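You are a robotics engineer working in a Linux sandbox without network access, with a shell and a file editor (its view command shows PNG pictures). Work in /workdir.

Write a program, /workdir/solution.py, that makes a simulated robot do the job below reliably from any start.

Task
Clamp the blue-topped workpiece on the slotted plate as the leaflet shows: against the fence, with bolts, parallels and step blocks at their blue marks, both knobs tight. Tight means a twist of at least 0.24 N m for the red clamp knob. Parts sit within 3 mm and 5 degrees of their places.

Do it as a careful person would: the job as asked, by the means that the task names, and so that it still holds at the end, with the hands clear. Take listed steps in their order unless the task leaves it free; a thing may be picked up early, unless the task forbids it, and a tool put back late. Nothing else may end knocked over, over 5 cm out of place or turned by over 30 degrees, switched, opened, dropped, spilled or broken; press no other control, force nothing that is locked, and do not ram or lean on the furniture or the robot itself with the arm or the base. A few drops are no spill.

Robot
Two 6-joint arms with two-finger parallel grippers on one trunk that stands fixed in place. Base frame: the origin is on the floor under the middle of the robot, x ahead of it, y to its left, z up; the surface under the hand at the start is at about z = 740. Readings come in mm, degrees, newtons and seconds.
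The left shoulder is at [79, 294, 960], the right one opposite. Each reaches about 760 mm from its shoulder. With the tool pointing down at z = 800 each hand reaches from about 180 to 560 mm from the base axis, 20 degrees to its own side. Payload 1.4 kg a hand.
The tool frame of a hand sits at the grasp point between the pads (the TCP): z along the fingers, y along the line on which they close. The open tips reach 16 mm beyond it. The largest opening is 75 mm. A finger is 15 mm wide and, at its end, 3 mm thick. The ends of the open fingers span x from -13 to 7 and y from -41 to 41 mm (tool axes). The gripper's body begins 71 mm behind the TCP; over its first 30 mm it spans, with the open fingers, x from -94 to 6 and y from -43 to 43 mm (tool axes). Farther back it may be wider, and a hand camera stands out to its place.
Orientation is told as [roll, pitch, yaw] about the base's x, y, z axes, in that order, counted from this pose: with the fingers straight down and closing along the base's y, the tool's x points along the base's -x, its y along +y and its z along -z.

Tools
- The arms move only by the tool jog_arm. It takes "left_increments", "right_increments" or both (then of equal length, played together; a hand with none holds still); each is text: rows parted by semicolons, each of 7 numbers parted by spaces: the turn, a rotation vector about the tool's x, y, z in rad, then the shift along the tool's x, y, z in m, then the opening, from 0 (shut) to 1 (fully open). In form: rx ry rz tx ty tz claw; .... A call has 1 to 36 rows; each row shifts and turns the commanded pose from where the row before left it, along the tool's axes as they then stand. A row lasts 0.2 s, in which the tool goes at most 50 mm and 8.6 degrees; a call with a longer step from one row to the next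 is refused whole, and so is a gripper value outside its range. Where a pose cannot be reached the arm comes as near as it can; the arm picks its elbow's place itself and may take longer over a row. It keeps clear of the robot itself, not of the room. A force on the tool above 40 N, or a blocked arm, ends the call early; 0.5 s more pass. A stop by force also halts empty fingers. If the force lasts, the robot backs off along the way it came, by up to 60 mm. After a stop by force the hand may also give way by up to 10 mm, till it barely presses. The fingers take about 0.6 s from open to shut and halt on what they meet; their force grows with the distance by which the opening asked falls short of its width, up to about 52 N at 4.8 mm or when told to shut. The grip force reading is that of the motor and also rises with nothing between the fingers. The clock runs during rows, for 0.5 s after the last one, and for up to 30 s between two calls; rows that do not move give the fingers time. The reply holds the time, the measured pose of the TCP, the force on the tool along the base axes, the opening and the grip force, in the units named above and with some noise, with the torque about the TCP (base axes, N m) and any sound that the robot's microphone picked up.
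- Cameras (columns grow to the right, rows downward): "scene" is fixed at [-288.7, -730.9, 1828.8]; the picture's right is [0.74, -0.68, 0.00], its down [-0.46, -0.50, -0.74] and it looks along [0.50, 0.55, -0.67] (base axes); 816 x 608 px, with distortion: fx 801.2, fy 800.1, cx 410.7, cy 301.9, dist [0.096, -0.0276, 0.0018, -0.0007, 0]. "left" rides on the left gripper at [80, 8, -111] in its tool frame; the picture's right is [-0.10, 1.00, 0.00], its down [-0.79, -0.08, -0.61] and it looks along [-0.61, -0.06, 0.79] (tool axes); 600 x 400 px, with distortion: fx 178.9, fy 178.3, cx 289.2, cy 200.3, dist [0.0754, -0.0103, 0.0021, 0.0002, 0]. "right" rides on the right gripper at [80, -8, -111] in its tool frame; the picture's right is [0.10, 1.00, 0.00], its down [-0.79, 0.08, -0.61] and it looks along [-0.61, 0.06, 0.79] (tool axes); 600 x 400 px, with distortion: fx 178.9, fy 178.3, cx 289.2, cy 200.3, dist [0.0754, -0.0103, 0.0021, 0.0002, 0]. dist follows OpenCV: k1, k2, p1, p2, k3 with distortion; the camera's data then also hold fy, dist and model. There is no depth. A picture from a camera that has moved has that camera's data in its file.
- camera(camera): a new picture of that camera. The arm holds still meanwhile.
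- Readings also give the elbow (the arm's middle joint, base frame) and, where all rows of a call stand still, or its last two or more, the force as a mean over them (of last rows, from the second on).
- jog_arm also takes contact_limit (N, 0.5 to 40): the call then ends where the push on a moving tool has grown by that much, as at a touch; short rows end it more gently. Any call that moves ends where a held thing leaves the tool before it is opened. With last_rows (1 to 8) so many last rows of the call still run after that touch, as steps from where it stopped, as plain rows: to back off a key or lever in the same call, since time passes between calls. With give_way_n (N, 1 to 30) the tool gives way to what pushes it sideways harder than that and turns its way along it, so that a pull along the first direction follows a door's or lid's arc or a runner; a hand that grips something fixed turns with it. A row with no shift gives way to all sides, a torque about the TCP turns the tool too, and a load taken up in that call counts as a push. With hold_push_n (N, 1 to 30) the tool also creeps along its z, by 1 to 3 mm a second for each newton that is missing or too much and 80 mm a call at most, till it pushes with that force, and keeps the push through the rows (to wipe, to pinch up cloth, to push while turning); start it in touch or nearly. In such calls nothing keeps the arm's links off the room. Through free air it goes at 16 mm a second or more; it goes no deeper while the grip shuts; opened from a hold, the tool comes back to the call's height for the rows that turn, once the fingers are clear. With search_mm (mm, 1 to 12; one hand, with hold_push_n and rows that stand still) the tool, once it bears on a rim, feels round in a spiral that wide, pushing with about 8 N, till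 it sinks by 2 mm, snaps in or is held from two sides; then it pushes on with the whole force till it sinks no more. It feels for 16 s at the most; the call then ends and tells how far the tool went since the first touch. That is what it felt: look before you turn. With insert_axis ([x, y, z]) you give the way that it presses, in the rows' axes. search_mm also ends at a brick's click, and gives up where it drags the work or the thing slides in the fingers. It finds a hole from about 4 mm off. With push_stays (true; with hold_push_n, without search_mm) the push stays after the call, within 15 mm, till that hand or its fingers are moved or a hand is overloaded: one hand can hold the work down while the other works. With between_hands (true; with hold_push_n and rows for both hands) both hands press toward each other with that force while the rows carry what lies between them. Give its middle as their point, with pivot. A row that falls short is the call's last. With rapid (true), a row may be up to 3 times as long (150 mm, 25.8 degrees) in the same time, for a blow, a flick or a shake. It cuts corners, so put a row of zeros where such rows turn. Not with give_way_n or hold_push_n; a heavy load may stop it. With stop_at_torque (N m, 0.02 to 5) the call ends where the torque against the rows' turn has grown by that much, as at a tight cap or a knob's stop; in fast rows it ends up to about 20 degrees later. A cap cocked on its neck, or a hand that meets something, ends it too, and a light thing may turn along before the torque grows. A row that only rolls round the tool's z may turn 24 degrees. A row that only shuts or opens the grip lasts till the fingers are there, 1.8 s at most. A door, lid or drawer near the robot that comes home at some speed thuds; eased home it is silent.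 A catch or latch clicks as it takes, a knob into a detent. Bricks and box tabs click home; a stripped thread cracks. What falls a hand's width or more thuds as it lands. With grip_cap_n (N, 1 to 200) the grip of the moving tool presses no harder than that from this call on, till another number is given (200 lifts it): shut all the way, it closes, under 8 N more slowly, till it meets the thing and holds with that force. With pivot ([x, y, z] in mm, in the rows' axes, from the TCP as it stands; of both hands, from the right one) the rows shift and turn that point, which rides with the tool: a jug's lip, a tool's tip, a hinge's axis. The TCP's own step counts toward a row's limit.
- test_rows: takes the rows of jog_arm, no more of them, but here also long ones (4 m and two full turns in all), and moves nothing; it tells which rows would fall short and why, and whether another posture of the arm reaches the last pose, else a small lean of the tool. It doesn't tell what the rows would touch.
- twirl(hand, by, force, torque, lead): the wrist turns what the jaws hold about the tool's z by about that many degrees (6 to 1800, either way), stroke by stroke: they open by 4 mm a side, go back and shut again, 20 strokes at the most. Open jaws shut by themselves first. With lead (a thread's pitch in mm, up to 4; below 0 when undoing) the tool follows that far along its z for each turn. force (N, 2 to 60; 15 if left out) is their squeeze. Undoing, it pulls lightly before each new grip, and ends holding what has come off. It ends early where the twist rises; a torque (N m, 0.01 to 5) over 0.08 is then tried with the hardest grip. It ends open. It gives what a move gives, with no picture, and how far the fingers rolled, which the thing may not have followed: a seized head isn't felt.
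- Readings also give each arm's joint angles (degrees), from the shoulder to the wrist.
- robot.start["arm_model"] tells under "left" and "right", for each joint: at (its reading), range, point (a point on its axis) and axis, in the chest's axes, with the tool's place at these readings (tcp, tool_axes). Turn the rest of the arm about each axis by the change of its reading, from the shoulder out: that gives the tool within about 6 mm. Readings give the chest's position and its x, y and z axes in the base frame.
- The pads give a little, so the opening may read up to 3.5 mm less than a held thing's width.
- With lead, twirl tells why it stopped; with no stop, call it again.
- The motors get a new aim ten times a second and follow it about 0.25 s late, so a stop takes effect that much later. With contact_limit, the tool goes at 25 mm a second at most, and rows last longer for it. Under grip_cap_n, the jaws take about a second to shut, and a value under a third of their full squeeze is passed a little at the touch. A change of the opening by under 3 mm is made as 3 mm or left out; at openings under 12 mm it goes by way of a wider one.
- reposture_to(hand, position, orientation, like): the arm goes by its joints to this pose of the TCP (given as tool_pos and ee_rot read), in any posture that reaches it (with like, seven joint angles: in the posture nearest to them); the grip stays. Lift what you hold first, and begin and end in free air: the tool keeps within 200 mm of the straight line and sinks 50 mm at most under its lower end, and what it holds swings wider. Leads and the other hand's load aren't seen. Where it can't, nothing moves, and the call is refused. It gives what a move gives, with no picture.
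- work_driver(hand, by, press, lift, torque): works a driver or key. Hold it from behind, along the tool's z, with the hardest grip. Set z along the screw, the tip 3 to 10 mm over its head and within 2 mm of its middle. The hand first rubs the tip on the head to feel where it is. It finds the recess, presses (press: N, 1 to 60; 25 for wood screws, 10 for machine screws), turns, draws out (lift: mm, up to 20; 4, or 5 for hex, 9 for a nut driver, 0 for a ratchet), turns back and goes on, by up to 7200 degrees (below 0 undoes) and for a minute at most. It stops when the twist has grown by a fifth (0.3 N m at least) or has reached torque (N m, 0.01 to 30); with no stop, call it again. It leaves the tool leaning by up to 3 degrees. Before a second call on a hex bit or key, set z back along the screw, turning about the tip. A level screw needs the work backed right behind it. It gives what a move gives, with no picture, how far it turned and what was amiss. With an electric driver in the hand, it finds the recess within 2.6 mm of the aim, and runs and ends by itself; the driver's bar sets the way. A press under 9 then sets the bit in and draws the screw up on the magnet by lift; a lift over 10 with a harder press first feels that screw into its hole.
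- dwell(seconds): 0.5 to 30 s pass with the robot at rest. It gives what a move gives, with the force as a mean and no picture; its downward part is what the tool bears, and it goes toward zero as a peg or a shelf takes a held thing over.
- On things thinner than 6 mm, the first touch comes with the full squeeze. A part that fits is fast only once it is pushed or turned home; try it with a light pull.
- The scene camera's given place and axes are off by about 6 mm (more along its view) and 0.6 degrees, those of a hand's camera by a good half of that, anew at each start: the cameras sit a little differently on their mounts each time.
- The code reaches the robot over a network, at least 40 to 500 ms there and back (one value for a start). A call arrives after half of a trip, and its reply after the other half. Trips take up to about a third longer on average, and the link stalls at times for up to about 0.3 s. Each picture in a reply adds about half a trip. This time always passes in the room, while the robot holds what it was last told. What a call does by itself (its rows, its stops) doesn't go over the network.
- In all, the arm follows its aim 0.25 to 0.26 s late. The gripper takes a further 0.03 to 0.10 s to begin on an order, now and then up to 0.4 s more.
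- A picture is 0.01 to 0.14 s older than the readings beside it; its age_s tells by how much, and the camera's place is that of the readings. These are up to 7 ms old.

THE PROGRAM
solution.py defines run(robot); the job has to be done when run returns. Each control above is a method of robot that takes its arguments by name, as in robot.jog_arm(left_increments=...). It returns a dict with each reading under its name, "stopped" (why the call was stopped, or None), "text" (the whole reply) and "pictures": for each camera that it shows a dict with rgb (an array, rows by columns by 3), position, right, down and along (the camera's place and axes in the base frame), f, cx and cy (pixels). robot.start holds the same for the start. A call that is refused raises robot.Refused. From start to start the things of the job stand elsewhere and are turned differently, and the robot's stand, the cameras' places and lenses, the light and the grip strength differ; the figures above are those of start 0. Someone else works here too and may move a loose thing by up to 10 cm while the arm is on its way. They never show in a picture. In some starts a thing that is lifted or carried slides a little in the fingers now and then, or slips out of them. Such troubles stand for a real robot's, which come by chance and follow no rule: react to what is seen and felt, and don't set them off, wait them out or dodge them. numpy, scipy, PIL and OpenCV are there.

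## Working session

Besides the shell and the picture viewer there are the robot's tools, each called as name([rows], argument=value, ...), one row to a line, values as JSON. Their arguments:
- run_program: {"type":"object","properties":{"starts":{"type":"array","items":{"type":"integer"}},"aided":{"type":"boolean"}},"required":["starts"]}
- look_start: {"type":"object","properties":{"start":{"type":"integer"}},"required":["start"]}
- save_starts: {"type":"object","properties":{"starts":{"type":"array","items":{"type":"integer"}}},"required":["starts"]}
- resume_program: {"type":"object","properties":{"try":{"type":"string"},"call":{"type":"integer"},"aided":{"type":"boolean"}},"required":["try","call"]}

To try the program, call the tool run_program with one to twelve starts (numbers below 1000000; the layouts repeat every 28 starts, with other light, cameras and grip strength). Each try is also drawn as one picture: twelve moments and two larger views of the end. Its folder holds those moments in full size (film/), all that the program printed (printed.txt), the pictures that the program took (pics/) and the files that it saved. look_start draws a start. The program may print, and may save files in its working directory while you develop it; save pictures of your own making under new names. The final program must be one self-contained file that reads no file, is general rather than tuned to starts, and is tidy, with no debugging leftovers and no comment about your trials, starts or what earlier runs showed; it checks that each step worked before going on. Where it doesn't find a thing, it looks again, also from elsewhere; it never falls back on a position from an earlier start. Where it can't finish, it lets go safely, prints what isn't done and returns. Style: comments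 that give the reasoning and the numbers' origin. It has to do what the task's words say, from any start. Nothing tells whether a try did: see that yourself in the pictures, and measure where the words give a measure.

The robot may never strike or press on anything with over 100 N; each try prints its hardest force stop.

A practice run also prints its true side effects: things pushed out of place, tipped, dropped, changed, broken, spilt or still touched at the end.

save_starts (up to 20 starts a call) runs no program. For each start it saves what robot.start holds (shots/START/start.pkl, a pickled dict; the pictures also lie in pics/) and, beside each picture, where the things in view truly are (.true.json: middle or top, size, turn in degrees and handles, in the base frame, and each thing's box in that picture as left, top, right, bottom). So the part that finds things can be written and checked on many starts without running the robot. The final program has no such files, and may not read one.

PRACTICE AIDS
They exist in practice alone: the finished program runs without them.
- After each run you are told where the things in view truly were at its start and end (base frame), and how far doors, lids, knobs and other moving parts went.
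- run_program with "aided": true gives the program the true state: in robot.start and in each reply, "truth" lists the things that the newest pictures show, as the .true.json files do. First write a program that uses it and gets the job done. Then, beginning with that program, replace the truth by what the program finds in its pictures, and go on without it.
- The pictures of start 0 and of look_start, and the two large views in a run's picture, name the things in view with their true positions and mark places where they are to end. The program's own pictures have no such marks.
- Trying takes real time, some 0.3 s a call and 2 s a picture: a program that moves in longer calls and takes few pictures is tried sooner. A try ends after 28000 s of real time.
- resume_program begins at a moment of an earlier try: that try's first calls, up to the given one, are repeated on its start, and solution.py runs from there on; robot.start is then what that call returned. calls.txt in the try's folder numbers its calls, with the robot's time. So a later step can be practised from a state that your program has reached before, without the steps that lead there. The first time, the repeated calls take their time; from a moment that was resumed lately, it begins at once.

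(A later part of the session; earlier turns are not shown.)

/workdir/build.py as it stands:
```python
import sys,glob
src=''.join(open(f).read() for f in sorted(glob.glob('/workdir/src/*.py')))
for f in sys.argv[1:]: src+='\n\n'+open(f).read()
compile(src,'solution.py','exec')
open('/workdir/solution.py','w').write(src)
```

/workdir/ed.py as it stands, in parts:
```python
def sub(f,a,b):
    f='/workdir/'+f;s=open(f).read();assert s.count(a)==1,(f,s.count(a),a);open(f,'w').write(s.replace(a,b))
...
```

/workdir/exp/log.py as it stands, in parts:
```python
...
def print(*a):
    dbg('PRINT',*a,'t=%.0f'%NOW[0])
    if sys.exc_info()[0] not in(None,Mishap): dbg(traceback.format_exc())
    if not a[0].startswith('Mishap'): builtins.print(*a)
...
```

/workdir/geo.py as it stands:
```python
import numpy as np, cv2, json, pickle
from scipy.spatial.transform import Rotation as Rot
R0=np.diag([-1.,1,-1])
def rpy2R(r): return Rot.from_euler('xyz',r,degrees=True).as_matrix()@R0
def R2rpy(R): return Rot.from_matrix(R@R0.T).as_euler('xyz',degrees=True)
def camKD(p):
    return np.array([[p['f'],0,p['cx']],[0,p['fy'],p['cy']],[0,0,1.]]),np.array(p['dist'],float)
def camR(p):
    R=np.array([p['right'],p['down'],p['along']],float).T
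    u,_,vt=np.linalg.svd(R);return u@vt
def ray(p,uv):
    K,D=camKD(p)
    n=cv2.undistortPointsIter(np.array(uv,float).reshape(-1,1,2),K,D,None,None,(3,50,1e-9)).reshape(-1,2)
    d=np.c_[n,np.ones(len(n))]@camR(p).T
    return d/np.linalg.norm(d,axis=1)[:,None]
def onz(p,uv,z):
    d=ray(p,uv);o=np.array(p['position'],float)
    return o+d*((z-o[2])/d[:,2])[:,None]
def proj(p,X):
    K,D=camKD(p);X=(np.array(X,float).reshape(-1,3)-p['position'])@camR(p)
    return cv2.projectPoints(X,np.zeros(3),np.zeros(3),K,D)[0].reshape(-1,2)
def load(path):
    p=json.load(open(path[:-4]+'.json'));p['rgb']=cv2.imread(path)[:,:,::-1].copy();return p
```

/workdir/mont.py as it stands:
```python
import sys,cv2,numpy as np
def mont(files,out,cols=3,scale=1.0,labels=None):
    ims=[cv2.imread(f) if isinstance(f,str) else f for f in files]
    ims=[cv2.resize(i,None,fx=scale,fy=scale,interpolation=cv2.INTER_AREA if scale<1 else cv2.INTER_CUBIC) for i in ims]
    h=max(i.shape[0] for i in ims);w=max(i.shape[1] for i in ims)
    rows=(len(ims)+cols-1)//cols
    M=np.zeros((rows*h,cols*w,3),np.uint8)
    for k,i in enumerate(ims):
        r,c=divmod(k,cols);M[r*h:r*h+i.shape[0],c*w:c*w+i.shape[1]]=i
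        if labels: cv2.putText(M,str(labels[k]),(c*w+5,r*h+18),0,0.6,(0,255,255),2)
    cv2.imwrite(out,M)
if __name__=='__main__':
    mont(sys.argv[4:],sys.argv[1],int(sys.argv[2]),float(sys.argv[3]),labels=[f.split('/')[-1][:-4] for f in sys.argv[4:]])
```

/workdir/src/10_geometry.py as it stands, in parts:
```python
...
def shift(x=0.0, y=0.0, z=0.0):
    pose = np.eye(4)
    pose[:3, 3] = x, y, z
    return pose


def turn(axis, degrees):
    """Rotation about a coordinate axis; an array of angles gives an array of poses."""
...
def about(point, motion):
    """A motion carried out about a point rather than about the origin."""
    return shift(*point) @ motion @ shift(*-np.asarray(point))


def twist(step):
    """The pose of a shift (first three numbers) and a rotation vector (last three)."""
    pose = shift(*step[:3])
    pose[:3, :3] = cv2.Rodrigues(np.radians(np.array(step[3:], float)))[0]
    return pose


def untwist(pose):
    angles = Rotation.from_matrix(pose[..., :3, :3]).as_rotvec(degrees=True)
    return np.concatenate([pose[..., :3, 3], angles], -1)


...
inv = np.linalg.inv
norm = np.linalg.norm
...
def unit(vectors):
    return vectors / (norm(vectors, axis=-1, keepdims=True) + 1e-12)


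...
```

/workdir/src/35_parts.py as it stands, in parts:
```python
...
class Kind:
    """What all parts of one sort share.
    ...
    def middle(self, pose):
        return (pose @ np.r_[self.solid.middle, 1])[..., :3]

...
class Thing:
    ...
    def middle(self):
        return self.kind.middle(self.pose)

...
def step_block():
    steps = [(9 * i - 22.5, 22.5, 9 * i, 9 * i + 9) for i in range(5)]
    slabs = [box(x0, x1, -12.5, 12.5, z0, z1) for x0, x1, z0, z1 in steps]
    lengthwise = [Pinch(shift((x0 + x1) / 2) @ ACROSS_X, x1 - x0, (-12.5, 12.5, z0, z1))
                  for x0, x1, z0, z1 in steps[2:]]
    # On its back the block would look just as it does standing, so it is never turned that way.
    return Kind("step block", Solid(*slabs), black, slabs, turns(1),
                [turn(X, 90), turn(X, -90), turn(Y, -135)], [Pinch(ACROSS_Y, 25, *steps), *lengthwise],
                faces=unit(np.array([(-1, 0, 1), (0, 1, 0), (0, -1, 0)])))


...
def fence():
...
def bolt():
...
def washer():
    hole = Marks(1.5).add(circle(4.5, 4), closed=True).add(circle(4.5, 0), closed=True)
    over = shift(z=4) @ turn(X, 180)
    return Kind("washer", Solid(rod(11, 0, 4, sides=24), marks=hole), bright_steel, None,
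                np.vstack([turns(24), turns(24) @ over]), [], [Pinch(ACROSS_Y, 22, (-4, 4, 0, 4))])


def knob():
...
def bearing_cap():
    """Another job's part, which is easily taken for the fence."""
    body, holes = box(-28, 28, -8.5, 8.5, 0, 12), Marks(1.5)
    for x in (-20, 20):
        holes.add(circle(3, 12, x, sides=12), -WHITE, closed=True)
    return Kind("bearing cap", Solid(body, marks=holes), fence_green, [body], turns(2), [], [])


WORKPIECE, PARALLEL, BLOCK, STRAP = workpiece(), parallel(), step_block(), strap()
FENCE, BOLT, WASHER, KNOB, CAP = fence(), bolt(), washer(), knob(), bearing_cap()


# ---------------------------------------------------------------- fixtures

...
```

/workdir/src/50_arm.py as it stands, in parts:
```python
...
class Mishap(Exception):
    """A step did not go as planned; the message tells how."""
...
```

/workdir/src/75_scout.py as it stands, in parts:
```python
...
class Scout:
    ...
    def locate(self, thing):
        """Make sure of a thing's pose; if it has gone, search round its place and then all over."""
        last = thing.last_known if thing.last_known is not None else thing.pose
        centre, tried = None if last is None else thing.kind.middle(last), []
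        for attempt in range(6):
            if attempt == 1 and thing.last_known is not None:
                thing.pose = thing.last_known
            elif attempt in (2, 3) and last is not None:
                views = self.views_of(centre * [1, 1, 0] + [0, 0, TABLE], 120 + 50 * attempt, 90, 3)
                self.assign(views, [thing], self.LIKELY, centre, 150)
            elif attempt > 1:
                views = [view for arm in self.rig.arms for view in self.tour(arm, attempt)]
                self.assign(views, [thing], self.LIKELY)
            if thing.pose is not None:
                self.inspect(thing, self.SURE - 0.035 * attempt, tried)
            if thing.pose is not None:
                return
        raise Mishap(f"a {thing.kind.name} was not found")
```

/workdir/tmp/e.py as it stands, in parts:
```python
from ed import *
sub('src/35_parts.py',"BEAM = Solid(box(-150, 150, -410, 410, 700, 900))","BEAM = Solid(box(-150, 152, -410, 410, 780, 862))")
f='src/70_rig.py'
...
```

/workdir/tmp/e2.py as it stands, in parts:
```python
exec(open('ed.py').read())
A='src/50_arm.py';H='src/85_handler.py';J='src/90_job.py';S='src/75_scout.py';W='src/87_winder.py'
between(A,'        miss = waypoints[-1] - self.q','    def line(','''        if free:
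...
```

```bash
cd /workdir && cat exp/log.py | cut -c1-260; cat exp/truth.py | cut -c1-220; cat dev.py | cut -c1-200
```

```text
import pickle, builtins, time as _time, traceback, functools
_f=open('dbg.txt','w')
np.set_printoptions(precision=2,suppress=True,linewidth=220)
def dbg(*a): builtins.print(*a,file=_f,flush=True)
SNAPS=[];_n=[0];TRUTH={};CALLS=[0];NOW=[0.]
class Spy:
    """counts calls, keeps truth"""
    def __init__(s,r): s._r=r;s.start=r.start;s.Refused=r.Refused;s._note(r.start)
    def _note(s,rep):
        NOW[0]=rep.get('time_s',NOW[0])
        if rep.get('truth'): TRUTH['last']=rep['truth']
        for t in rep.get('truth') or []: TRUTH[t['name'],tuple(t['centre'])]=t
    def __getattr__(s,n):
        if n.startswith('_'): raise AttributeError(n)
        f=getattr(s._r,n)
        def g(**kw):
            CALLS[0]+=1;rep=f(**kw);s._note(rep);return rep
        return g
_pic=Arm.picture
def _picture(self):
    _n[0]+=1;return _pic(self)
Arm.picture=_picture
_snap=Rig.snap
def _snapw(self,arm,**kw):
    v=_snap(self,arm,**kw);v.n=_n[0]
    SNAPS.append(dict(n=_n[0],call=CALLS[0],name=arm.name,pose=v.pose,tool=arm.tool,opening=arm.opening,base=arm.model.base(),q=arm.q,play=arm.play,locked=v.locked,hold=arm.hold,brown=arm.brown.copy(),load=arm.load and arm.load.kind.name,things=[(t.kind.name,t
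    dbg('    snap',_n[0],arm.name[0],'t=%.0f'%NOW[0],'plate n=%d s=%.2f'%(v.plate.count,v.plate.support),untwist(v.plate.pose).round(1) if v.locked else 'UNLOCKED')
    return v
Rig.snap=_snapw
def dump(**kw): pickle.dump(dict(snaps=SNAPS,truth=[v for k,v in TRUTH.items() if k!='last'],**kw),open('log.pkl','wb'))
_send=Arm.send;_last=['']
_halt=Arm.halt
def _haltw(self,m):
    _last[0]=[l for l in self.reply['text'].split('\n') if not l.startswith(('left_','right_','time_s','chest')) and l.strip()];dbg('  !! HALT',m,self.q,_last[0]);return _halt(self,m)
Arm.halt=_haltw
def _sendw(self,commands,**kw):
    _from=self.command.copy()
    try: _send(self,commands,**kw)
    except Mishap as e: dbg('  !! MISHAP',e,self.q,'from',_from,'to',commands[-1],_last[0]);raise
    extra=[l for l in self.reply['text'].split('\n') if not l.startswith(('left_','right_','time_s','chest','left joints allow','right joints allow','stops so far')) and l.strip()]
    if extra or abs(self.q-commands[-1]).max()>4: dbg('  !! send',self.name,(self.q-commands[-1]),self.q,extra,self.reply[self.name+'_force'],'t=%.0f'%NOW[0])
Arm.send=_sendw
def P6(p): return 'None' if p is None else '(%.1f %.1f %.1f yaw %.1f tilt %.1f)'%(*p[:3,3],np.degrees(np.arctan2(p[1,0],p[0,0])),np.degrees(np.arccos(np.clip(p[2,2],-1,1))))
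def vs_truth(rig,thing,pose=None):
    pose=thing.pose if pose is None else pose
    if pose is None or 'last' not in TRUTH: return ''
    T=[t for t in true_things(TRUTH['last'],plate_origin(rig.arms[0].model.base())) if t.kind is thing.kind]
    if not T: return 'truth?'
    m=thing.kind.middle(pose);t=min(T,key=lambda t:norm(t.middle-m))
    return 'err %s yaw %.0f%s'%((m-t.middle).round(1),thing.kind.gap(t.pose,pose)[5],' T%d'%t.tilt if t.tilt else '')
_sightings=Scout.sightings
def _sightingsw(self,views,kind,*a,**k):
    S=_sightings(self,views,kind,*a,**k);dbg('   sightings',kind.name,[v.n for v in views][-3:],' | '.join('%.2f+%.2f %s'%(s.contrast,s.fit.support,s.middle.round()) for s in S[:4]));return S
Scout.sightings=_sightingsw
_inspect=Scout.inspect
def _inspectw(self,t,*a):
    _inspect(self,t,*a);dbg('  inspect',t.kind.name,P6(t.pose),vs_truth(self.rig,t),'cpu %.0f'%_time.process_time())
Scout.inspect=_inspectw
LOGQ=[]
def _wrap(cls,name,after,before=None):
    f=getattr(cls,name)
    def g(self,*a,**k):
        if before: before(self,*a,**k)
        r=f(self,*a,**k);after(self,r,*a,**k);return r
    setattr(cls,name,g)
_wrap(Arm,'send',lambda s,r,*a,**k:LOGQ.append((NOW[0],s.side,*s.command,*s.q,*s.reply[s.name+'_force'],*s.reply[s.name+'_wrist_torque'],s.opening,s.reply[s.name+'_gripper_force'],*s.bias,*s.lead)))
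SYNC=[]
_wrap(Arm,'synchronise',lambda s,r:SYNC.append((NOW[0],s.side,*s.command,*s._q0,*s.q)),lambda s:setattr(s,'_q0',s.q))
_c0=[0]
def _b(s,*a,**k): _c0[0]=CALLS[0]
_wrap(Arm,'settle',lambda s,r,goal,slack,point,*a,**k:dbg('     settle',CALLS[0]-_c0[0],s.miss(goal,point),a),_b)
_wrap(Arm,'grip',lambda s,r,o:dbg('     grip %.1f -> %.1f'%(o,s.opening)))
def _tb(s,t,*a,**k): s._p=t.pose
_wrap(Handler,'track',lambda s,r,t,*a:dbg('   track',t.kind.name,P6(t.pose),'moved',t.kind.gap(s._p,t.pose).round(1),vs_truth(s.rig,t)),_tb)
_S=Sighting.__init__
def _Sw(self,views,*a,**k):
    _S(self,views,*a,**k)
    if len(views)==1 and sys._getframe(1).f_code.co_name=='track': dbg('     sight c=%.2f s=%.2f n=%d'%(self.contrast,self.fit.support,self.fit.count))
import sys
Sighting.__init__=_Sw
_wrap(Handler,'fit_load',lambda s,f,arm,v,*sp:(lambda g:dbg('     load s=%.2f n=%d'%(f.support,f.count),untwist(inv(arm.tool)@f.pose@inv(arm.hold)).round(1),'d2=%.0f'%(g@f.information@g)))(untwist(inv(arm.tool@arm.hold)@f.pose)))
_wrap(Handler,'see_load',lambda s,r,arm,**k:dbg('   see_load','SLID' if r else '',P6(arm.tool@arm.hold),vs_truth(s.rig,arm.load,arm.tool@arm.hold)))
_wrap(Handler,'feel_load',lambda s,r,arm,pose,*a,**k:dbg('  feel_load',P6(arm.tool@arm.hold),vs_truth(s.rig,arm.load,arm.tool@arm.hold)))
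_wrap(Handler,'approach',lambda s,r,arm,pose,*a,**k:dbg('  approach ->%.1f'%s.height(arm,pose),P6(arm.tool@arm.hold),'F',arm.reply[arm.name+'_force']))
def _pk(s,t,m):
    tl=m.start@inv(m.hold);dbg(' pick',t.kind.name,m.arm.name,'cost %.1f w %.0f'%(m.cost,m.width),'tilt %.0f'%np.degrees(np.arccos(-tl[2,2])),'q',m.arm.joints(tl).round(),'hold',untwist(m.hold).round(),'to',P6(m.end))
_wrap(Handler,'straddle',lambda *a:None,_pk)
_wrap(Handler,'push',lambda s,r,arm,*a,**k:dbg('  push short',r.round(1),P6(arm.tool@arm.hold)))
_wrap(Scout,'review',lambda s,r,T,*a,**k:[dbg('  review',t.kind.name,P6(t.pose),vs_truth(s.rig,t)) for t in T])
_wrap(Job,'do',lambda s,r,kind,end,*a:dbg('DONE',kind.name,end,P6(s.placed[kind,end].pose),'call',CALLS[0],'t=%.0f cpu %.0f'%(NOW[0],_time.process_time())),lambda s,kind,end,*a:dbg('STEP',kind.name,end))
_wrap(Handler,'touch_down',lambda s,r,arm,pose,*a:dbg('  touch_down off %.1f'%r,P6(arm.tool@arm.hold),'aim',P6(pose)))
_wrap(Winder,'swing',lambda s,r,a,b,free=False,corrected=False:free or dbg('   wind %d'%b,'miss',s.arm.miss(s.tool(b),Handler.PAD_MIDDLE).round(1),'F',s.arm.reply[s.arm.name+'_force'],'T',s.arm.reply[s.arm.name+'_wrist_torque'],'w',s.arm.opening))
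def print(*a):
    dbg('PRINT',*a,'t=%.0f'%NOW[0])
    if sys.exc_info()[0] not in(None,Mishap): dbg(traceback.format_exc())
    if not a[0].startswith('Mishap'): builtins.print(*a)
CHECK={};RESUME=None
FIX=dict(plate=PLATE,board=BOARD,leaflet=LEAFLET,beam=BEAM,tall=TALL_ZONE,lz=LEAFLET_ZONE);FIXN={v:k for k,v in FIX.items()}
def save_state(job,name):
    b=job.bench
    CHECK[name]=dict(call=CALLS[0],n=_n[0],arms=[dict({k:v for k,v in vars(a).items() if k in('q','play','command','lead','bias','claw','brown','width')},state=a.model.state,cov=a.model.covariance) for a in job.rig.arms],
      things=[t.pose for t in b.things],placed={(k.name,e):b.things.index(t) for (k,e),t in job.placed.items()},litter=np.packbits(b.litter),fixtures={FIXN[s]:p for s,p in b.fixtures.items() if s in FIXN},zones={FIXN[s]:p for s,p in b.zones.items() if s in FIX
    CHECK[name]=pickle.loads(pickle.dumps(CHECK[name]));pickle.dump(CHECK,open('check.pkl','wb'))
def load_state(job,S):
    b=job.bench;K={k.name:k for k in Bench.PARTS}
    for a,s in zip(job.rig.arms,S['arms']):
        a.model.state=s.pop('state');a.model.covariance=s.pop('cov');vars(a).update(s)
    for t,p in zip(b.things,S['things']): t.pose=p
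    job.placed.update({(K[k],e):b.things[i] for (k,e),i in S['placed'].items()})
    b.litter=np.unpackbits(S['litter'])[:b.litter.size].reshape(b.litter.shape)>0
    b.fixtures={FIX[k]:p for k,p in S['fixtures'].items()};b.zones={FIX[k]:p for k,p in S['zones'].items()};b.begun=True;CALLS[0]=S['call']
_do=Job.do
def _dow(self,kind,end,*a):
    if (kind,end) in self.placed: self.placed[kind,end].goal=a[0];return
    save_state(self,'%s%d'%(kind.name,end));_do(self,kind,end,*a);save_state(self,'last')
Job.do=_dow
def run(robot):
    job=Job(Spy(robot))
    if RESUME: load_state(job,pickle.loads(RESUME));job.scout.survey=lambda:None
    try: job.run()
    except Exception: dbg(traceback.format_exc());builtins.print(traceback.format_exc()[-100:])
    finally: dump(q=np.array(LOGQ),sync=np.array(SYNC))
NAMES={'blue-topped workpiece':WORKPIECE,'short parallel':PARALLEL,'tall step block':BLOCK,'strap clamp':STRAP,'stop fence':FENCE,'slot bolt':BOLT,'thick washer':WASHER,'red clamp knob':KNOB}
def plate_origin(base):
    o=inv(base)[:3,3];return np.array([round(o[0]/50)*50,round((o[1]-40)/50)*50+40,740-TABLE])
def true_things(truth,origin):
    out=[]
    for t in truth:
        if t['name'] in NAMES:
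            k=NAMES[t['name']];th=Thing(k,shift(*(np.array(t['centre'])-origin))@turn(Z,t['yaw'])@shift(*-k.solid.middle));th.tilt=t.get('tilt',0);out.append(th)
    return out
import glob,pickle,json,time,sys
exec(compile(''.join(open(f).read() for f in sorted(glob.glob('/workdir/src/*.py'))),'src','exec'))
from geo import load
from mont import mont
np.set_printoptions(precision=2,suppress=True,linewidth=200)
def draw(view,items,crop=None,k=4,others=(),raw=False):
    """items: [(shape,pose)]; returns BGR crop around the first item"""
    P=[]
    for shape,pose in items:
        rows,out=shape.edges(apply(inv(pose),view.eye[None])[0]);p=apply(pose,rows[:,:3]);s=view.sees(p,others);P.append((view.project(p[s]),out[s]))
    if crop is None or np.isscalar(crop):
        u=P[0][0] if len(P[0][0]) else np.array([[300,200.]]);c=(u.min(0)+u.max(0))/2;r=crop or max(30,(u.max(0)-u.min(0)).max()/2+12)
        k=k if crop else 200/r;crop=(c[0]-r,c[1]-r,c[0]+r,c[1]+r)
    M=np.array([[k,0,-crop[0]*k],[0,k,-crop[1]*k]],float)
    im=cv2.warpAffine(view.rgb,M,(int((crop[2]-crop[0])*k),int((crop[3]-crop[1])*k)),flags=cv2.INTER_CUBIC).clip(0,255)
    im=(255*(im/255)**.75).astype('u1')[:,:,::-1].copy()
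    if not raw:
      for u,out in P:
        for x,o in zip(u*k+M[:,2],out): cv2.circle(im,tuple(int(v*16) for v in x),12,(0,255,0) if o else (0,255,255),-1,cv2.LINE_AA,4)
    return im
def runviews(run):
    L=pickle.load(open(f'/workdir/runs/{run}/log.pkl','rb'))
    files=sorted((f for f in glob.glob(f'/workdir/runs/{run}/pics/*.png') if not f.split('/')[-1].startswith('000_')),key=lambda f:int(f.split('/')[-1].split('_')[0]))
    S={s['n']:s for s in L['snaps']}
    def get(n):
        s=S[n];v=View(load(files[n-1]),s['pose'],hand_blockers(s['tool'],s['opening']),s.get('brown',0));v.n=n;v.info=s;v.file=files[n-1];return v
    return L,get
def zoom(v,p,half,out=400,up=True):
    """virtual upright pinhole view centred on world point p, covering +-half mm"""
    z=unit(p-v.eye);x=unit(np.cross(z,[0,0,1.]));y=np.cross(z,x);g=(np.arange(out)-out/2+.5)/out*2*half
    P=p+g[None,:,None]*x+g[:,None,None]*y
    im=cv2.remap(v.rgb,v.project(P).astype('f4'),None,cv2.INTER_CUBIC).clip(0,255)
    def to(Q):
        d=Q-v.eye;d=d/(d@z)[:,None]*((p-v.eye)@z);return np.c_[d@x,d@y]/(2*half)*out+out/2-.5
    return (255*(im/255)**.75).astype('u1')[:,:,::-1].copy(),to
def over(v,p,half,items,out=400,others=()):
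    im,to=zoom(v,p,half,out)
    for shape,pose in items:
        rows,o=shape.edges(apply(inv(pose),v.eye[None])[0]);P=apply(pose,rows[:,:3]);s=v.sees(P,others)
        for x,k in zip(to(P[s]),o[s]): cv2.circle(im,tuple(int(a*16) for a in x),14,(0,255,0) if k else (0,255,255),-1,cv2.LINE_AA,4)
    return im
def plane(v,o,ex,ey,rx,ry,k=10,tick=5):
    """rectify onto the plane o+a*ex+b*ey (b up), with ticks"""
    a=np.arange(rx[0],rx[1],1/k)+.5/k;b=np.arange(ry[1],ry[0],-1/k)-.5/k
    P=np.array(o,float)+a[None,:,None]*np.array(ex,float)+b[:,None,None]*np.array(ey,float)
    im=cv2.remap(v.rgb,v.project(P).astype('f4'),None,cv2.INTER_CUBIC).clip(0,255)
    im=(255*(im/255)**.6).astype('u1')[:,:,::-1].copy()
    for x in np.arange(np.ceil(rx[0]/tick)*tick,rx[1],tick):
        for y in np.arange(np.ceil(ry[0]/tick)*tick,ry[1],tick):
            c=(int((x-rx[0])*k),int((ry[1]-y)*k));cv2.drawMarker(im,c,(0,255,255) if x and y else (0,0,255),cv2.MARKER_CROSS,5,1)
        if x%(2*tick)==0: cv2.putText(im,'%g'%x,(int((x-rx[0])*k)-6,im.shape[0]-3),0,.4,(0,255,0),1)
    for y in np.arange(np.ceil(ry[0]/tick)*tick,ry[1],tick): cv2.putText(im,'%g'%y,(0,int((ry[1]-y)*k)+4),0,.4,(0,255,0),1)
    return im

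KIND={k.name:k for k in Bench.PARTS}
def tile(ims,cols,name='tmp/t.png'):
    h=max(i.shape[0] for i in ims);w=max(i.shape[1] for i in ims);rows=-(-len(ims)//cols);o=np.zeros((rows*h,cols*w,3),'u1')
    for k,i in enumerate(ims): o[k//cols*h:k//cols*h+i.shape[0],k%cols*w:k%cols*w+i.shape[1]]=i
    cv2.imwrite('/workdir/'+name,o)
def label(im,t): cv2.putText(im,str(t),(4,14),0,.5,(255,255,0),1);return im
def full(v): return label((255*(v.rgb/255)**.75).astype('u1')[:,:,::-1].copy(),v.n)
```

```bash
cd /workdir && for r in runs/03[359]_start*; do awk -v r=$r '/^  inspect/{ if (want && $0 !~ /None/) {print r; print "   " prev; print "   " substr($0,1,110); want=0}; if ($0 !~ /None/) prev=substr($0,1,110)} /^PRINT Mishap.*not where/{want=1}' $r/dbg.txt; done | head -70
```

```text
runs/033_start2
     inspect strap (38.9 191.5 -30.0 yaw 179.0 tilt 0.2) err [-0.1  0.5 -0. ] yaw 0 cpu 76
     inspect strap (38.2 257.4 -29.7 yaw 173.6 tilt 0.4) err [0.2 1.4 0.3] yaw -0 cpu 85
runs/033_start20
     inspect parallel (-65.2 233.3 -29.9 yaw 139.3 tilt 0.0) err [-0.2 -0.7  0.1] yaw -1 cpu 47
     inspect parallel (-11.8 -19.9 -0.1 yaw 89.5 tilt 0.0) err [ 0.2  0.1 -0.1] yaw 1 cpu 50
runs/033_start4
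     inspect parallel (-97.5 -58.3 -30.5 yaw 27.6 tilt 90.0) err [-92.  -32.6 -38.5] yaw 41 cpu 60
     inspect parallel (-130.6 -83.9 -40.2 yaw -14.0 tilt 90.0) err [-125.4  -58.7  -48.2] yaw 45 cpu 75
runs/033_start4
     inspect parallel (-121.6 -23.9 -30.0 yaw 153.2 tilt 0.1) err [-109.6   -2.9  -30. ] yaw 62 cpu 86
     inspect parallel (-126.8 -32.3 -22.0 yaw 154.8 tilt 0.0) err [-114.8  -11.3  -22. ] yaw 64 cpu 94
runs/033_start4
     inspect parallel (-126.8 -32.3 -22.0 yaw 154.8 tilt 0.0) err [-114.8  -11.3  -22. ] yaw 64 cpu 94
     inspect parallel (-122.6 -22.0 -25.7 yaw 154.2 tilt 0.0) err [-110.6   -1.1  -25.7] yaw 63 cpu 98
runs/033_start4
     inspect parallel (-122.6 -22.0 -25.7 yaw 154.2 tilt 0.0) err [-110.6   -1.1  -25.7] yaw 63 cpu 98
     inspect parallel (-115.5 277.6 -29.8 yaw 40.8 tilt 0.1) err [0.5 0.5 0.2] yaw -0 cpu 116
runs/033_start6
     inspect strap (-85.0 208.8 -30.0 yaw 61.0 tilt 0.2) err [ 1.  -0.2  0. ] yaw -0 cpu 141
     inspect strap (-8.5 254.8 -30.0 yaw 53.7 tilt 0.1) err [0.5 0.8 0. ] yaw -0 cpu 151
runs/035_start45
     inspect workpiece (-143.9 133.8 -29.8 yaw 10.4 tilt 0.0) err [ 0.1 -0.2  0.2] yaw 0 cpu 56
     inspect workpiece (-125.8 75.6 -29.8 yaw 10.3 tilt 0.2) err [ 0.2 -0.4  0.2] yaw 0 cpu 63
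runs/039_start65
     inspect washer (-22.7 -223.3 -12.9 yaw 3.9 tilt 0.1) err [0.3 0.7 0.1] yaw -0 cpu 140
     inspect washer (0.3 -42.4 46.0 yaw -0.4 tilt 0.0) err [-0.7 -0.4  0. ] yaw 0 cpu 143
runs/039_start82
     inspect knob (-152.8 -371.1 -29.8 yaw 11.2 tilt 0.1) err [ 0.2 -0.1  0.2] yaw 0 cpu 141
     inspect knob (-153.0 -371.1 -29.8 yaw 6.0 tilt 0.0) err [ 0.  -0.1  0.2] yaw -0 cpu 148
```

```bash
cd /workdir && export OMP_NUM_THREADS=1 && python - <<'E'
from ed import *
sub('src/35_parts.py','''    # On its back the block would look just as it does standing, so it is never turned that way.
    return Kind("step block"''','''    return Kind("step block"''')
sub('src/35_parts.py','''FENCE, BOLT, WASHER, KNOB, CAP = fence(), bolt(), washer(), knob(), bearing_cap()
''','''FENCE, BOLT, WASHER, KNOB, CAP = fence(), bolt(), washer(), knob(), bearing_cap()
# Turned thus onto its back, a step block looks just as it does standing.
ON_BACK = about(np.array([0, 0, 22.5]), turn(Y, 45) @ turn(X, 180) @ turn(Y, -45))
''')
sub('src/75_scout.py','''        last = thing.last_known if thing.last_known is not None else thing.pose
        centre, tried = None if last is None else thing.kind.middle(last), []
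        for attempt in range(6):
            if attempt == 1 and thing.last_known is not None:
                thing.pose = thing.last_known
''','''        known = thing.last_known
        last = thing.pose if known is None else known
        centre, tried = None if last is None else thing.kind.middle(last), []
        for attempt in range(6):
            if attempt == 1 and known is not None:
                thing.pose = known
''')
sub('src/75_scout.py','''            if thing.pose is not None:
                return
        raise Mishap(f"a {thing.kind.name} was not found")''','''            if thing.pose is not None:
                break
        else:
            raise Mishap(f"a {thing.kind.name} was not found")
        # A block may have tumbled; of the two poses that look alike, it takes the lesser turn.
        if thing.kind is BLOCK and known is not None and norm((thing.middle - centre)[:2]) < 120:
            thing.pose = thing.last_known = min(thing.pose, thing.pose @ ON_BACK,
                                                key=lambda pose: norm(untwist(inv(known) @ pose)[3:]))''')
E
python - <<'E'
from dev import *
old=shift(z=22.5) @ twist(np.r_[0, 0, 0, unit(np.array([1, 0, -1])) * 180]) @ shift(z=-22.5)
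print(abs(old-ON_BACK).max(), BLOCK.solid.middle)
E
cat src/10_geometry.py | sed -n 1,124p
```

```text
3.534827656857716e-11 [ 0.   0.  22.5]
import contextlib
import functools

import cv2
import numpy as np
from scipy.spatial import ConvexHull
from scipy.spatial.transform import Rotation

# ---------------------------------------------------------------- rigid motions
# A pose is a 4 x 4 matrix; lengths are in mm and angles in degrees throughout.

X, Y, Z = 0, 1, 2


def shift(x=0.0, y=0.0, z=0.0):
    pose = np.eye(4)
    pose[:3, 3] = x, y, z
    return pose


def turn(axis, degrees):
    """Rotation about a coordinate axis; an array of angles gives an array of poses."""
    a = np.radians(degrees)
    pose = np.zeros(np.shape(a) + (4, 4)) + np.eye(4)
    i, j = (axis + 1) % 3, (axis + 2) % 3
    pose[..., i, i] = pose[..., j, j] = np.cos(a)
    pose[..., j, i], pose[..., i, j] = np.sin(a), -np.sin(a)
    return pose


def about(point, motion):
    """A motion carried out about a point rather than about the origin."""
    return shift(*point) @ motion @ shift(*-np.asarray(point))


def twist(step):
    """The pose of a shift (first three numbers) and a rotation vector (last three)."""
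    pose = shift(*step[:3])
    pose[:3, :3] = cv2.Rodrigues(np.radians(np.array(step[3:], float)))[0]
    return pose


def untwist(pose):
    angles = Rotation.from_matrix(pose[..., :3, :3]).as_rotvec(degrees=True)
    return np.concatenate([pose[..., :3, 3], angles], -1)


def raised(pose, height):
    """The pose moved up; an array of heights gives an array of poses."""
    return pose + np.multiply.outer(height, shift(z=1) - np.eye(4))


def heading_of(pose):
    return np.degrees(np.arctan2(pose[Y, X], pose[X, X]))


inv = np.linalg.inv
norm = np.linalg.norm


def apply(pose, points):
    return points @ np.swapaxes(pose[..., :3, :3], -1, -2) + pose[..., None, :3, 3]


def unit(vectors):
    return vectors / (norm(vectors, axis=-1, keepdims=True) + 1e-12)


def grid(*axes):
    """All combinations of the given values, one to a row."""
    return np.stack(np.meshgrid(*axes, indexing="ij"), -1).reshape(-1, len(axes)).astype(float)


# ---------------------------------------------------------------- arm kinematics
# Link lengths and joint ranges are those of robot.start["arm_model"]. `side` is +1 for the
# left arm and -1 for its mirror image, the right one. The third of the seven joints in the
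# readings is a dummy and is left out.

SHOULDER = np.array([60.0, 300.0, 960.0])
UPPER_ARM, FOREARM, ELBOW_OFFSET, SHOULDER_OFFSET = 264.0, 245.0, 60.0, 20.0
WRIST, HAND, TCP_OFFSET = 73.9, 166.4, 44.0
JOINT_MIN = np.array([-148.0, -88.0, 15.0, -88.0, 2.0, -118.0])
JOINT_MAX = np.array([173.0, 118.0, 175.0, 88.0, 178.0, 118.0])
FINGERS_DOWN = turn(Y, 180)


def forward(q, side):
    """The tool's pose in the base frame for the joint angles q[..., 6]."""
    return (shift(*SHOULDER * [1, side, 1]) @ turn(Z, -side * q[..., 0]) @ shift(SHOULDER_OFFSET)
            @ turn(Y, q[..., 1]) @ shift(z=UPPER_ARM)
            @ turn(Y, q[..., 2]) @ shift(-ELBOW_OFFSET, 0, FOREARM)
            @ turn(Y, q[..., 3]) @ shift(z=WRIST)
            @ turn(X, -side * (q[..., 4] - 90)) @ turn(Z, -side * q[..., 5])
            @ shift(TCP_OFFSET, 0, HAND))


def backward(pose, side):
    """Joint angles (elbow up) for tool poses; NaN where the arm is too short."""
    wrist = (pose @ [-TCP_OFFSET, 0, -HAND, 1])[..., :3] - SHOULDER * [1, side, 1]
    azimuth = np.degrees(np.arctan2(wrist[..., 1], wrist[..., 0]))
    m = turn(Z, -azimuth) @ pose
    pitch = np.arctan2(m[..., 0, 2], m[..., 2, 2]) % (2 * np.pi)
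    out = np.hypot(wrist[..., 0], wrist[..., 1]) - SHOULDER_OFFSET - WRIST * np.sin(pitch)
    up = wrist[..., 2] - WRIST * np.cos(pitch)
    lower = np.hypot(FOREARM, ELBOW_OFFSET)
    cos = (out ** 2 + up ** 2 - UPPER_ARM ** 2 - lower ** 2) / (2 * UPPER_ARM * lower)
    bend = np.arccos(np.where(abs(cos) <= 1, cos, np.nan))
    lift = np.arctan2(out, up) - np.arctan2(lower * np.sin(bend), UPPER_ARM + lower * cos)
    elbow = bend + np.arctan2(ELBOW_OFFSET, FOREARM)
    rest = np.degrees([lift, elbow, pitch - lift - elbow,
                       np.pi / 2 + side * np.arcsin(m[..., 1, 2].clip(-1, 1)),
                       -side * np.arctan2(m[..., 1, 0], m[..., 1, 1])])
    return np.stack([-side * azimuth, *rest], -1)


def joint_room(q):
    """Degrees to the nearest joint limit; negative where the pose is out of reach."""
    return np.nan_to_num(np.minimum(q - JOINT_MIN, JOINT_MAX - q).min(-1), nan=-99.0)


def jacobian(function, x, step=1e-3):
    """Derivative of a pose by the numbers x, as twists in the pose's own axes."""
    home = inv(function(x))
    return untwist(np.array([home @ function(x + e) for e in np.eye(len(x)) * step])).T / step
```

```bash
cd /workdir && python build.py exp/truth.py exp/log.py; grep -nE -B12 "HALT" runs/039_start72/dbg.txt | cut -c1-230; grep -nE -B14 "HALT" runs/039_start65/dbg.txt | grep -vE "     (load|grip|sight)|    snap" | cut -c1-330 | head -50
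```

```text
495-   track workpiece (-152.6 274.4 -29.5 yaw 92.7 tilt 0.2) moved [ 0.3 -0.1  0.3 -0.1 -0.  -0.2] err [0.4 0.4 0.5] yaw -0
496-    snap 132 l t=771 plate n=431 s=0.67 [-0.  -0.2  0.1 -0.  -0.  -0. ]
497-     sight c=0.86 s=0.69 n=233
498-   track workpiece (-152.9 274.5 -29.3 yaw 93.0 tilt 0.3) moved [ 0.1  0.3  0.2 -0.1 -0.1  0.3] err [0.1 0.5 0.7] yaw 0
499-     settle 2 [ 0.48  0.35  0.45  0.23 -0.1   0.22] ()
500-     settle 0 [-0.   -0.1  -0.11  0.14 -0.13  0.03] ()
501-     grip 0.0 -> 59.4
502-    snap 133 l t=780 plate n=618 s=0.73 [ 0.1  0.4 -0.3  0.  -0.   0. ]
503-     load s=0.55 n=233 [-0.  -0.  -0.1  0.  -0.1  0.1] d2=4
504-     load s=0.55 n=233 [ 0.1 -0.  -0.3 -0.  -0.   0.1] d2=5
505-   see_load  (-158.2 275.5 21.3 yaw 93.2 tilt 0.9) err [-1.   0.5  1.3] yaw 0 T1
506-  !! send left [-2.92 -0.98  2.31  6.74  6.19 -1.28] [ 35.62  50.71  58.9   62.7  109.9   35.41] [] [-7.5, 15.1, -0.2] t=784
507:  !! HALT the left arm fell short of its aim [ 35.62  50.71  58.9   62.7  109.9   35.41] ["left joints allow a turn about the tool's z of: [160.0, -80.0]"]
839-   sightings step block [212, 213] 0.74+0.66 [262. 283. -10.] | 0.56+0.11 [260. 295. -22.] | 0.18+0.06 [288. 282. -23.]
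840-   sightings strap [212, 213] 0.52+0.22 [268. 290. -28.] | 0.31+0.25 [248. 277. -20.] | 0.47+0.08 [281. 277. -27.] | 0.28+0.09 [253. 294.   4.]
841-  inspect step block (258.5 283.3 -30.0 yaw 54.5 tilt 0.0) err [-1.5  2.3  0.5] yaw -0 cpu 92
842- pick step block left cost 11.5 w 27 tilt 60 q [-12.  81.  34.  10.  48. -25.] hold [ 19.  -9.  34. -91. -91.  52.] to (0.0 78.2 0.0 yaw 90.0 tilt 0.0)
846-   track step block (261.4 286.3 -30.1 yaw 54.5 tilt 0.0) moved [ 4.1 -0.6 -0.1 -0.   0.  -0. ] err [1.4 5.3 0.4] yaw -0
849-   track step block (262.1 288.2 -30.2 yaw 54.5 tilt 0.1) moved [ 1.9  0.5 -0.  -0.   0.  -0. ] err [2.1 7.2 0.3] yaw -1
850-     settle 2 [ -2.36  -0.19 -17.97  -0.57   1.19   0.15] ()
851:  !! HALT the left arm was stopped (stopped in row 12 (left hand): the force on the tool passed its limit at 40 N (the readings are from after the stop); the commanded pose is now the measured one) [-12.71  86.22  27.82  17.32  48.01 -25.09] ["left joints allow a turn about the tool's z of: [90.0, -10.0]", 'stops so far: 1, 
--
869-  !! send left [-0.25  0.9   0.05  0.1  -0.48 -0.21] [  0.51  60.14  62.12  -5.99 101.27  12.3 ] ['stops so far: 1, the hardest at 40 N'] [7.8, 0.1, -1.0] t=1086
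871-  !! send left [ 0.25 -2.11  2.97 -1.83  0.87  0.5 ] [-11.96  75.13  34.35  15.74  48.7  -24.5 ] ['stops so far: 1, the hardest at 40 N'] [-14.0, -4.1, 1.4] t=1088
874-   track step block (261.3 286.2 -30.1 yaw 55.1 tilt 0.1) moved [ 4.2 -0.6 -0.1 -0.  -0.   0.6] err [1.3 5.2 0.4] yaw 0
875-  !! send left [ 0.26  0.47 -0.25  0.29  0.27 -0.17] [-12.51  82.2   29.12  14.83  48.08 -24.19] ['stops so far: 1, the hardest at 40 N'] [9.7, 1.5, -0.7] t=1091
878-   track step block (264.6 287.2 -30.0 yaw 54.6 tilt 0.1) moved [ 2.7 -2.1  0.2 -0.   0.  -0.6] err [4.5 6.2 0.5] yaw -0
879-  !! send left [ 0.19  1.39  0.04  0.51 -0.46 -0.09] [-12.58  80.    29.41  14.61  48.46 -24.1 ] ['stops so far: 1, the hardest at 40 N'] [8.8, 1.6, -3.6] t=1092
880-  !! send left [ 0.16 -1.52  1.46 -0.05 -0.34  0.11] [-12.61  80.21  30.83  13.73  48.79 -24.5 ] ['stops so far: 1, the hardest at 40 N'] [-9.1, -3.1, 1.3] t=1094
881-     settle 2 [ 1.39 -0.45 -1.94 -0.34  0.56 -0.57] ()
882-  !! send left [ 0.24 -2.62  6.63 -2.5   0.76  0.27] [-12.69  84.7   28.41  14.3   48.5  -25.09] ['stops so far: 1, the hardest at 40 N'] [-20.8, -4.6, 1.9] t=1096
883:  !! HALT the left arm was stopped (stopped in row 1 (left hand): the force on the tool passed its limit at 40 N (the readings are from after the stop); the commanded pose is now the measured one) [-12.65  85.38  28.98  14.18  48.5  -24.99] ["left joints allow a turn about the tool's z of: [90.0, -10.0]", 'stops so far: 2, t
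--
891-   sightings step block [222, 223] 0.78+0.67 [262. 283. -10.] | 0.61+0.13 [256. 291. -24.] | 0.36+0.10 [270. 301. -12.] | 0.47+0.18 [278. 285. -13.]
892-   sightings strap [222, 223] 0.52+0.19 [269. 291. -29.] | 0.32+0.18 [245. 277. -19.]
893-  inspect step block (258.0 283.5 -30.0 yaw 53.9 tilt 0.1) err [-2.   2.5  0.5] yaw -1 cpu 101
894- pick step block left cost 16.1 w 27 tilt 60 q [-12.  82.  33.  11.  48. -25.] hold [ 19.  -9.  34. -91. -91.  52.] to (0.0 78.2 0.0 yaw 90.0 tilt 0.0)
895-  !! send left [-0.2  -1.16 -0.02 -0.48 -0.52 -0.16] [-2.64 68.49 51.78 -4.41 85.61  2.8 ] ['stops so far: 2, the hardest at 40 N'] [1.6, 0.9, 1.9] t=1110
897-  !! send left [ 0.2  -0.89  0.86  0.16  0.56  0.41] [-12.13  77.68  31.29  19.    48.01 -25.31] ['stops so far: 2, the hardest at 40 N'] [-12.3, -3.8, 1.0] t=1112
900-   track step block (263.5 286.0 -30.0 yaw 54.9 tilt 0.1) moved [ 5.2 -2.9 -0.  -0.   0.   0.9] err [3.5 5.  0.5] yaw -0
901-  !! send left [ 0.24 -1.8   2.19 -0.39 -0.48 -0.42] [-12.48  81.52  27.61  16.    48.27 -24.62] ['stops so far: 2, the hardest at 40 N'] [-9.8, -1.9, 2.3] t=1115
904-   track step block (266.8 288.3 -30.3 yaw 55.9 tilt 0.1) moved [ 3.8 -1.3 -0.3  0.   0.   1. ] err [6.8 7.3 0.2] yaw 1
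905:  !! HALT the left arm was stopped (stopped in row 2 (left hand): the force on the tool passed its limit at 40 N (the readings are from after the stop); the commanded pose is now the measured one) [-12.52  85.18  27.28  16.89  48.8  -24.5 ] ["left joints allow a turn about the tool's z of: [90.0, 0.0]", 'stops so far: 3, the
```

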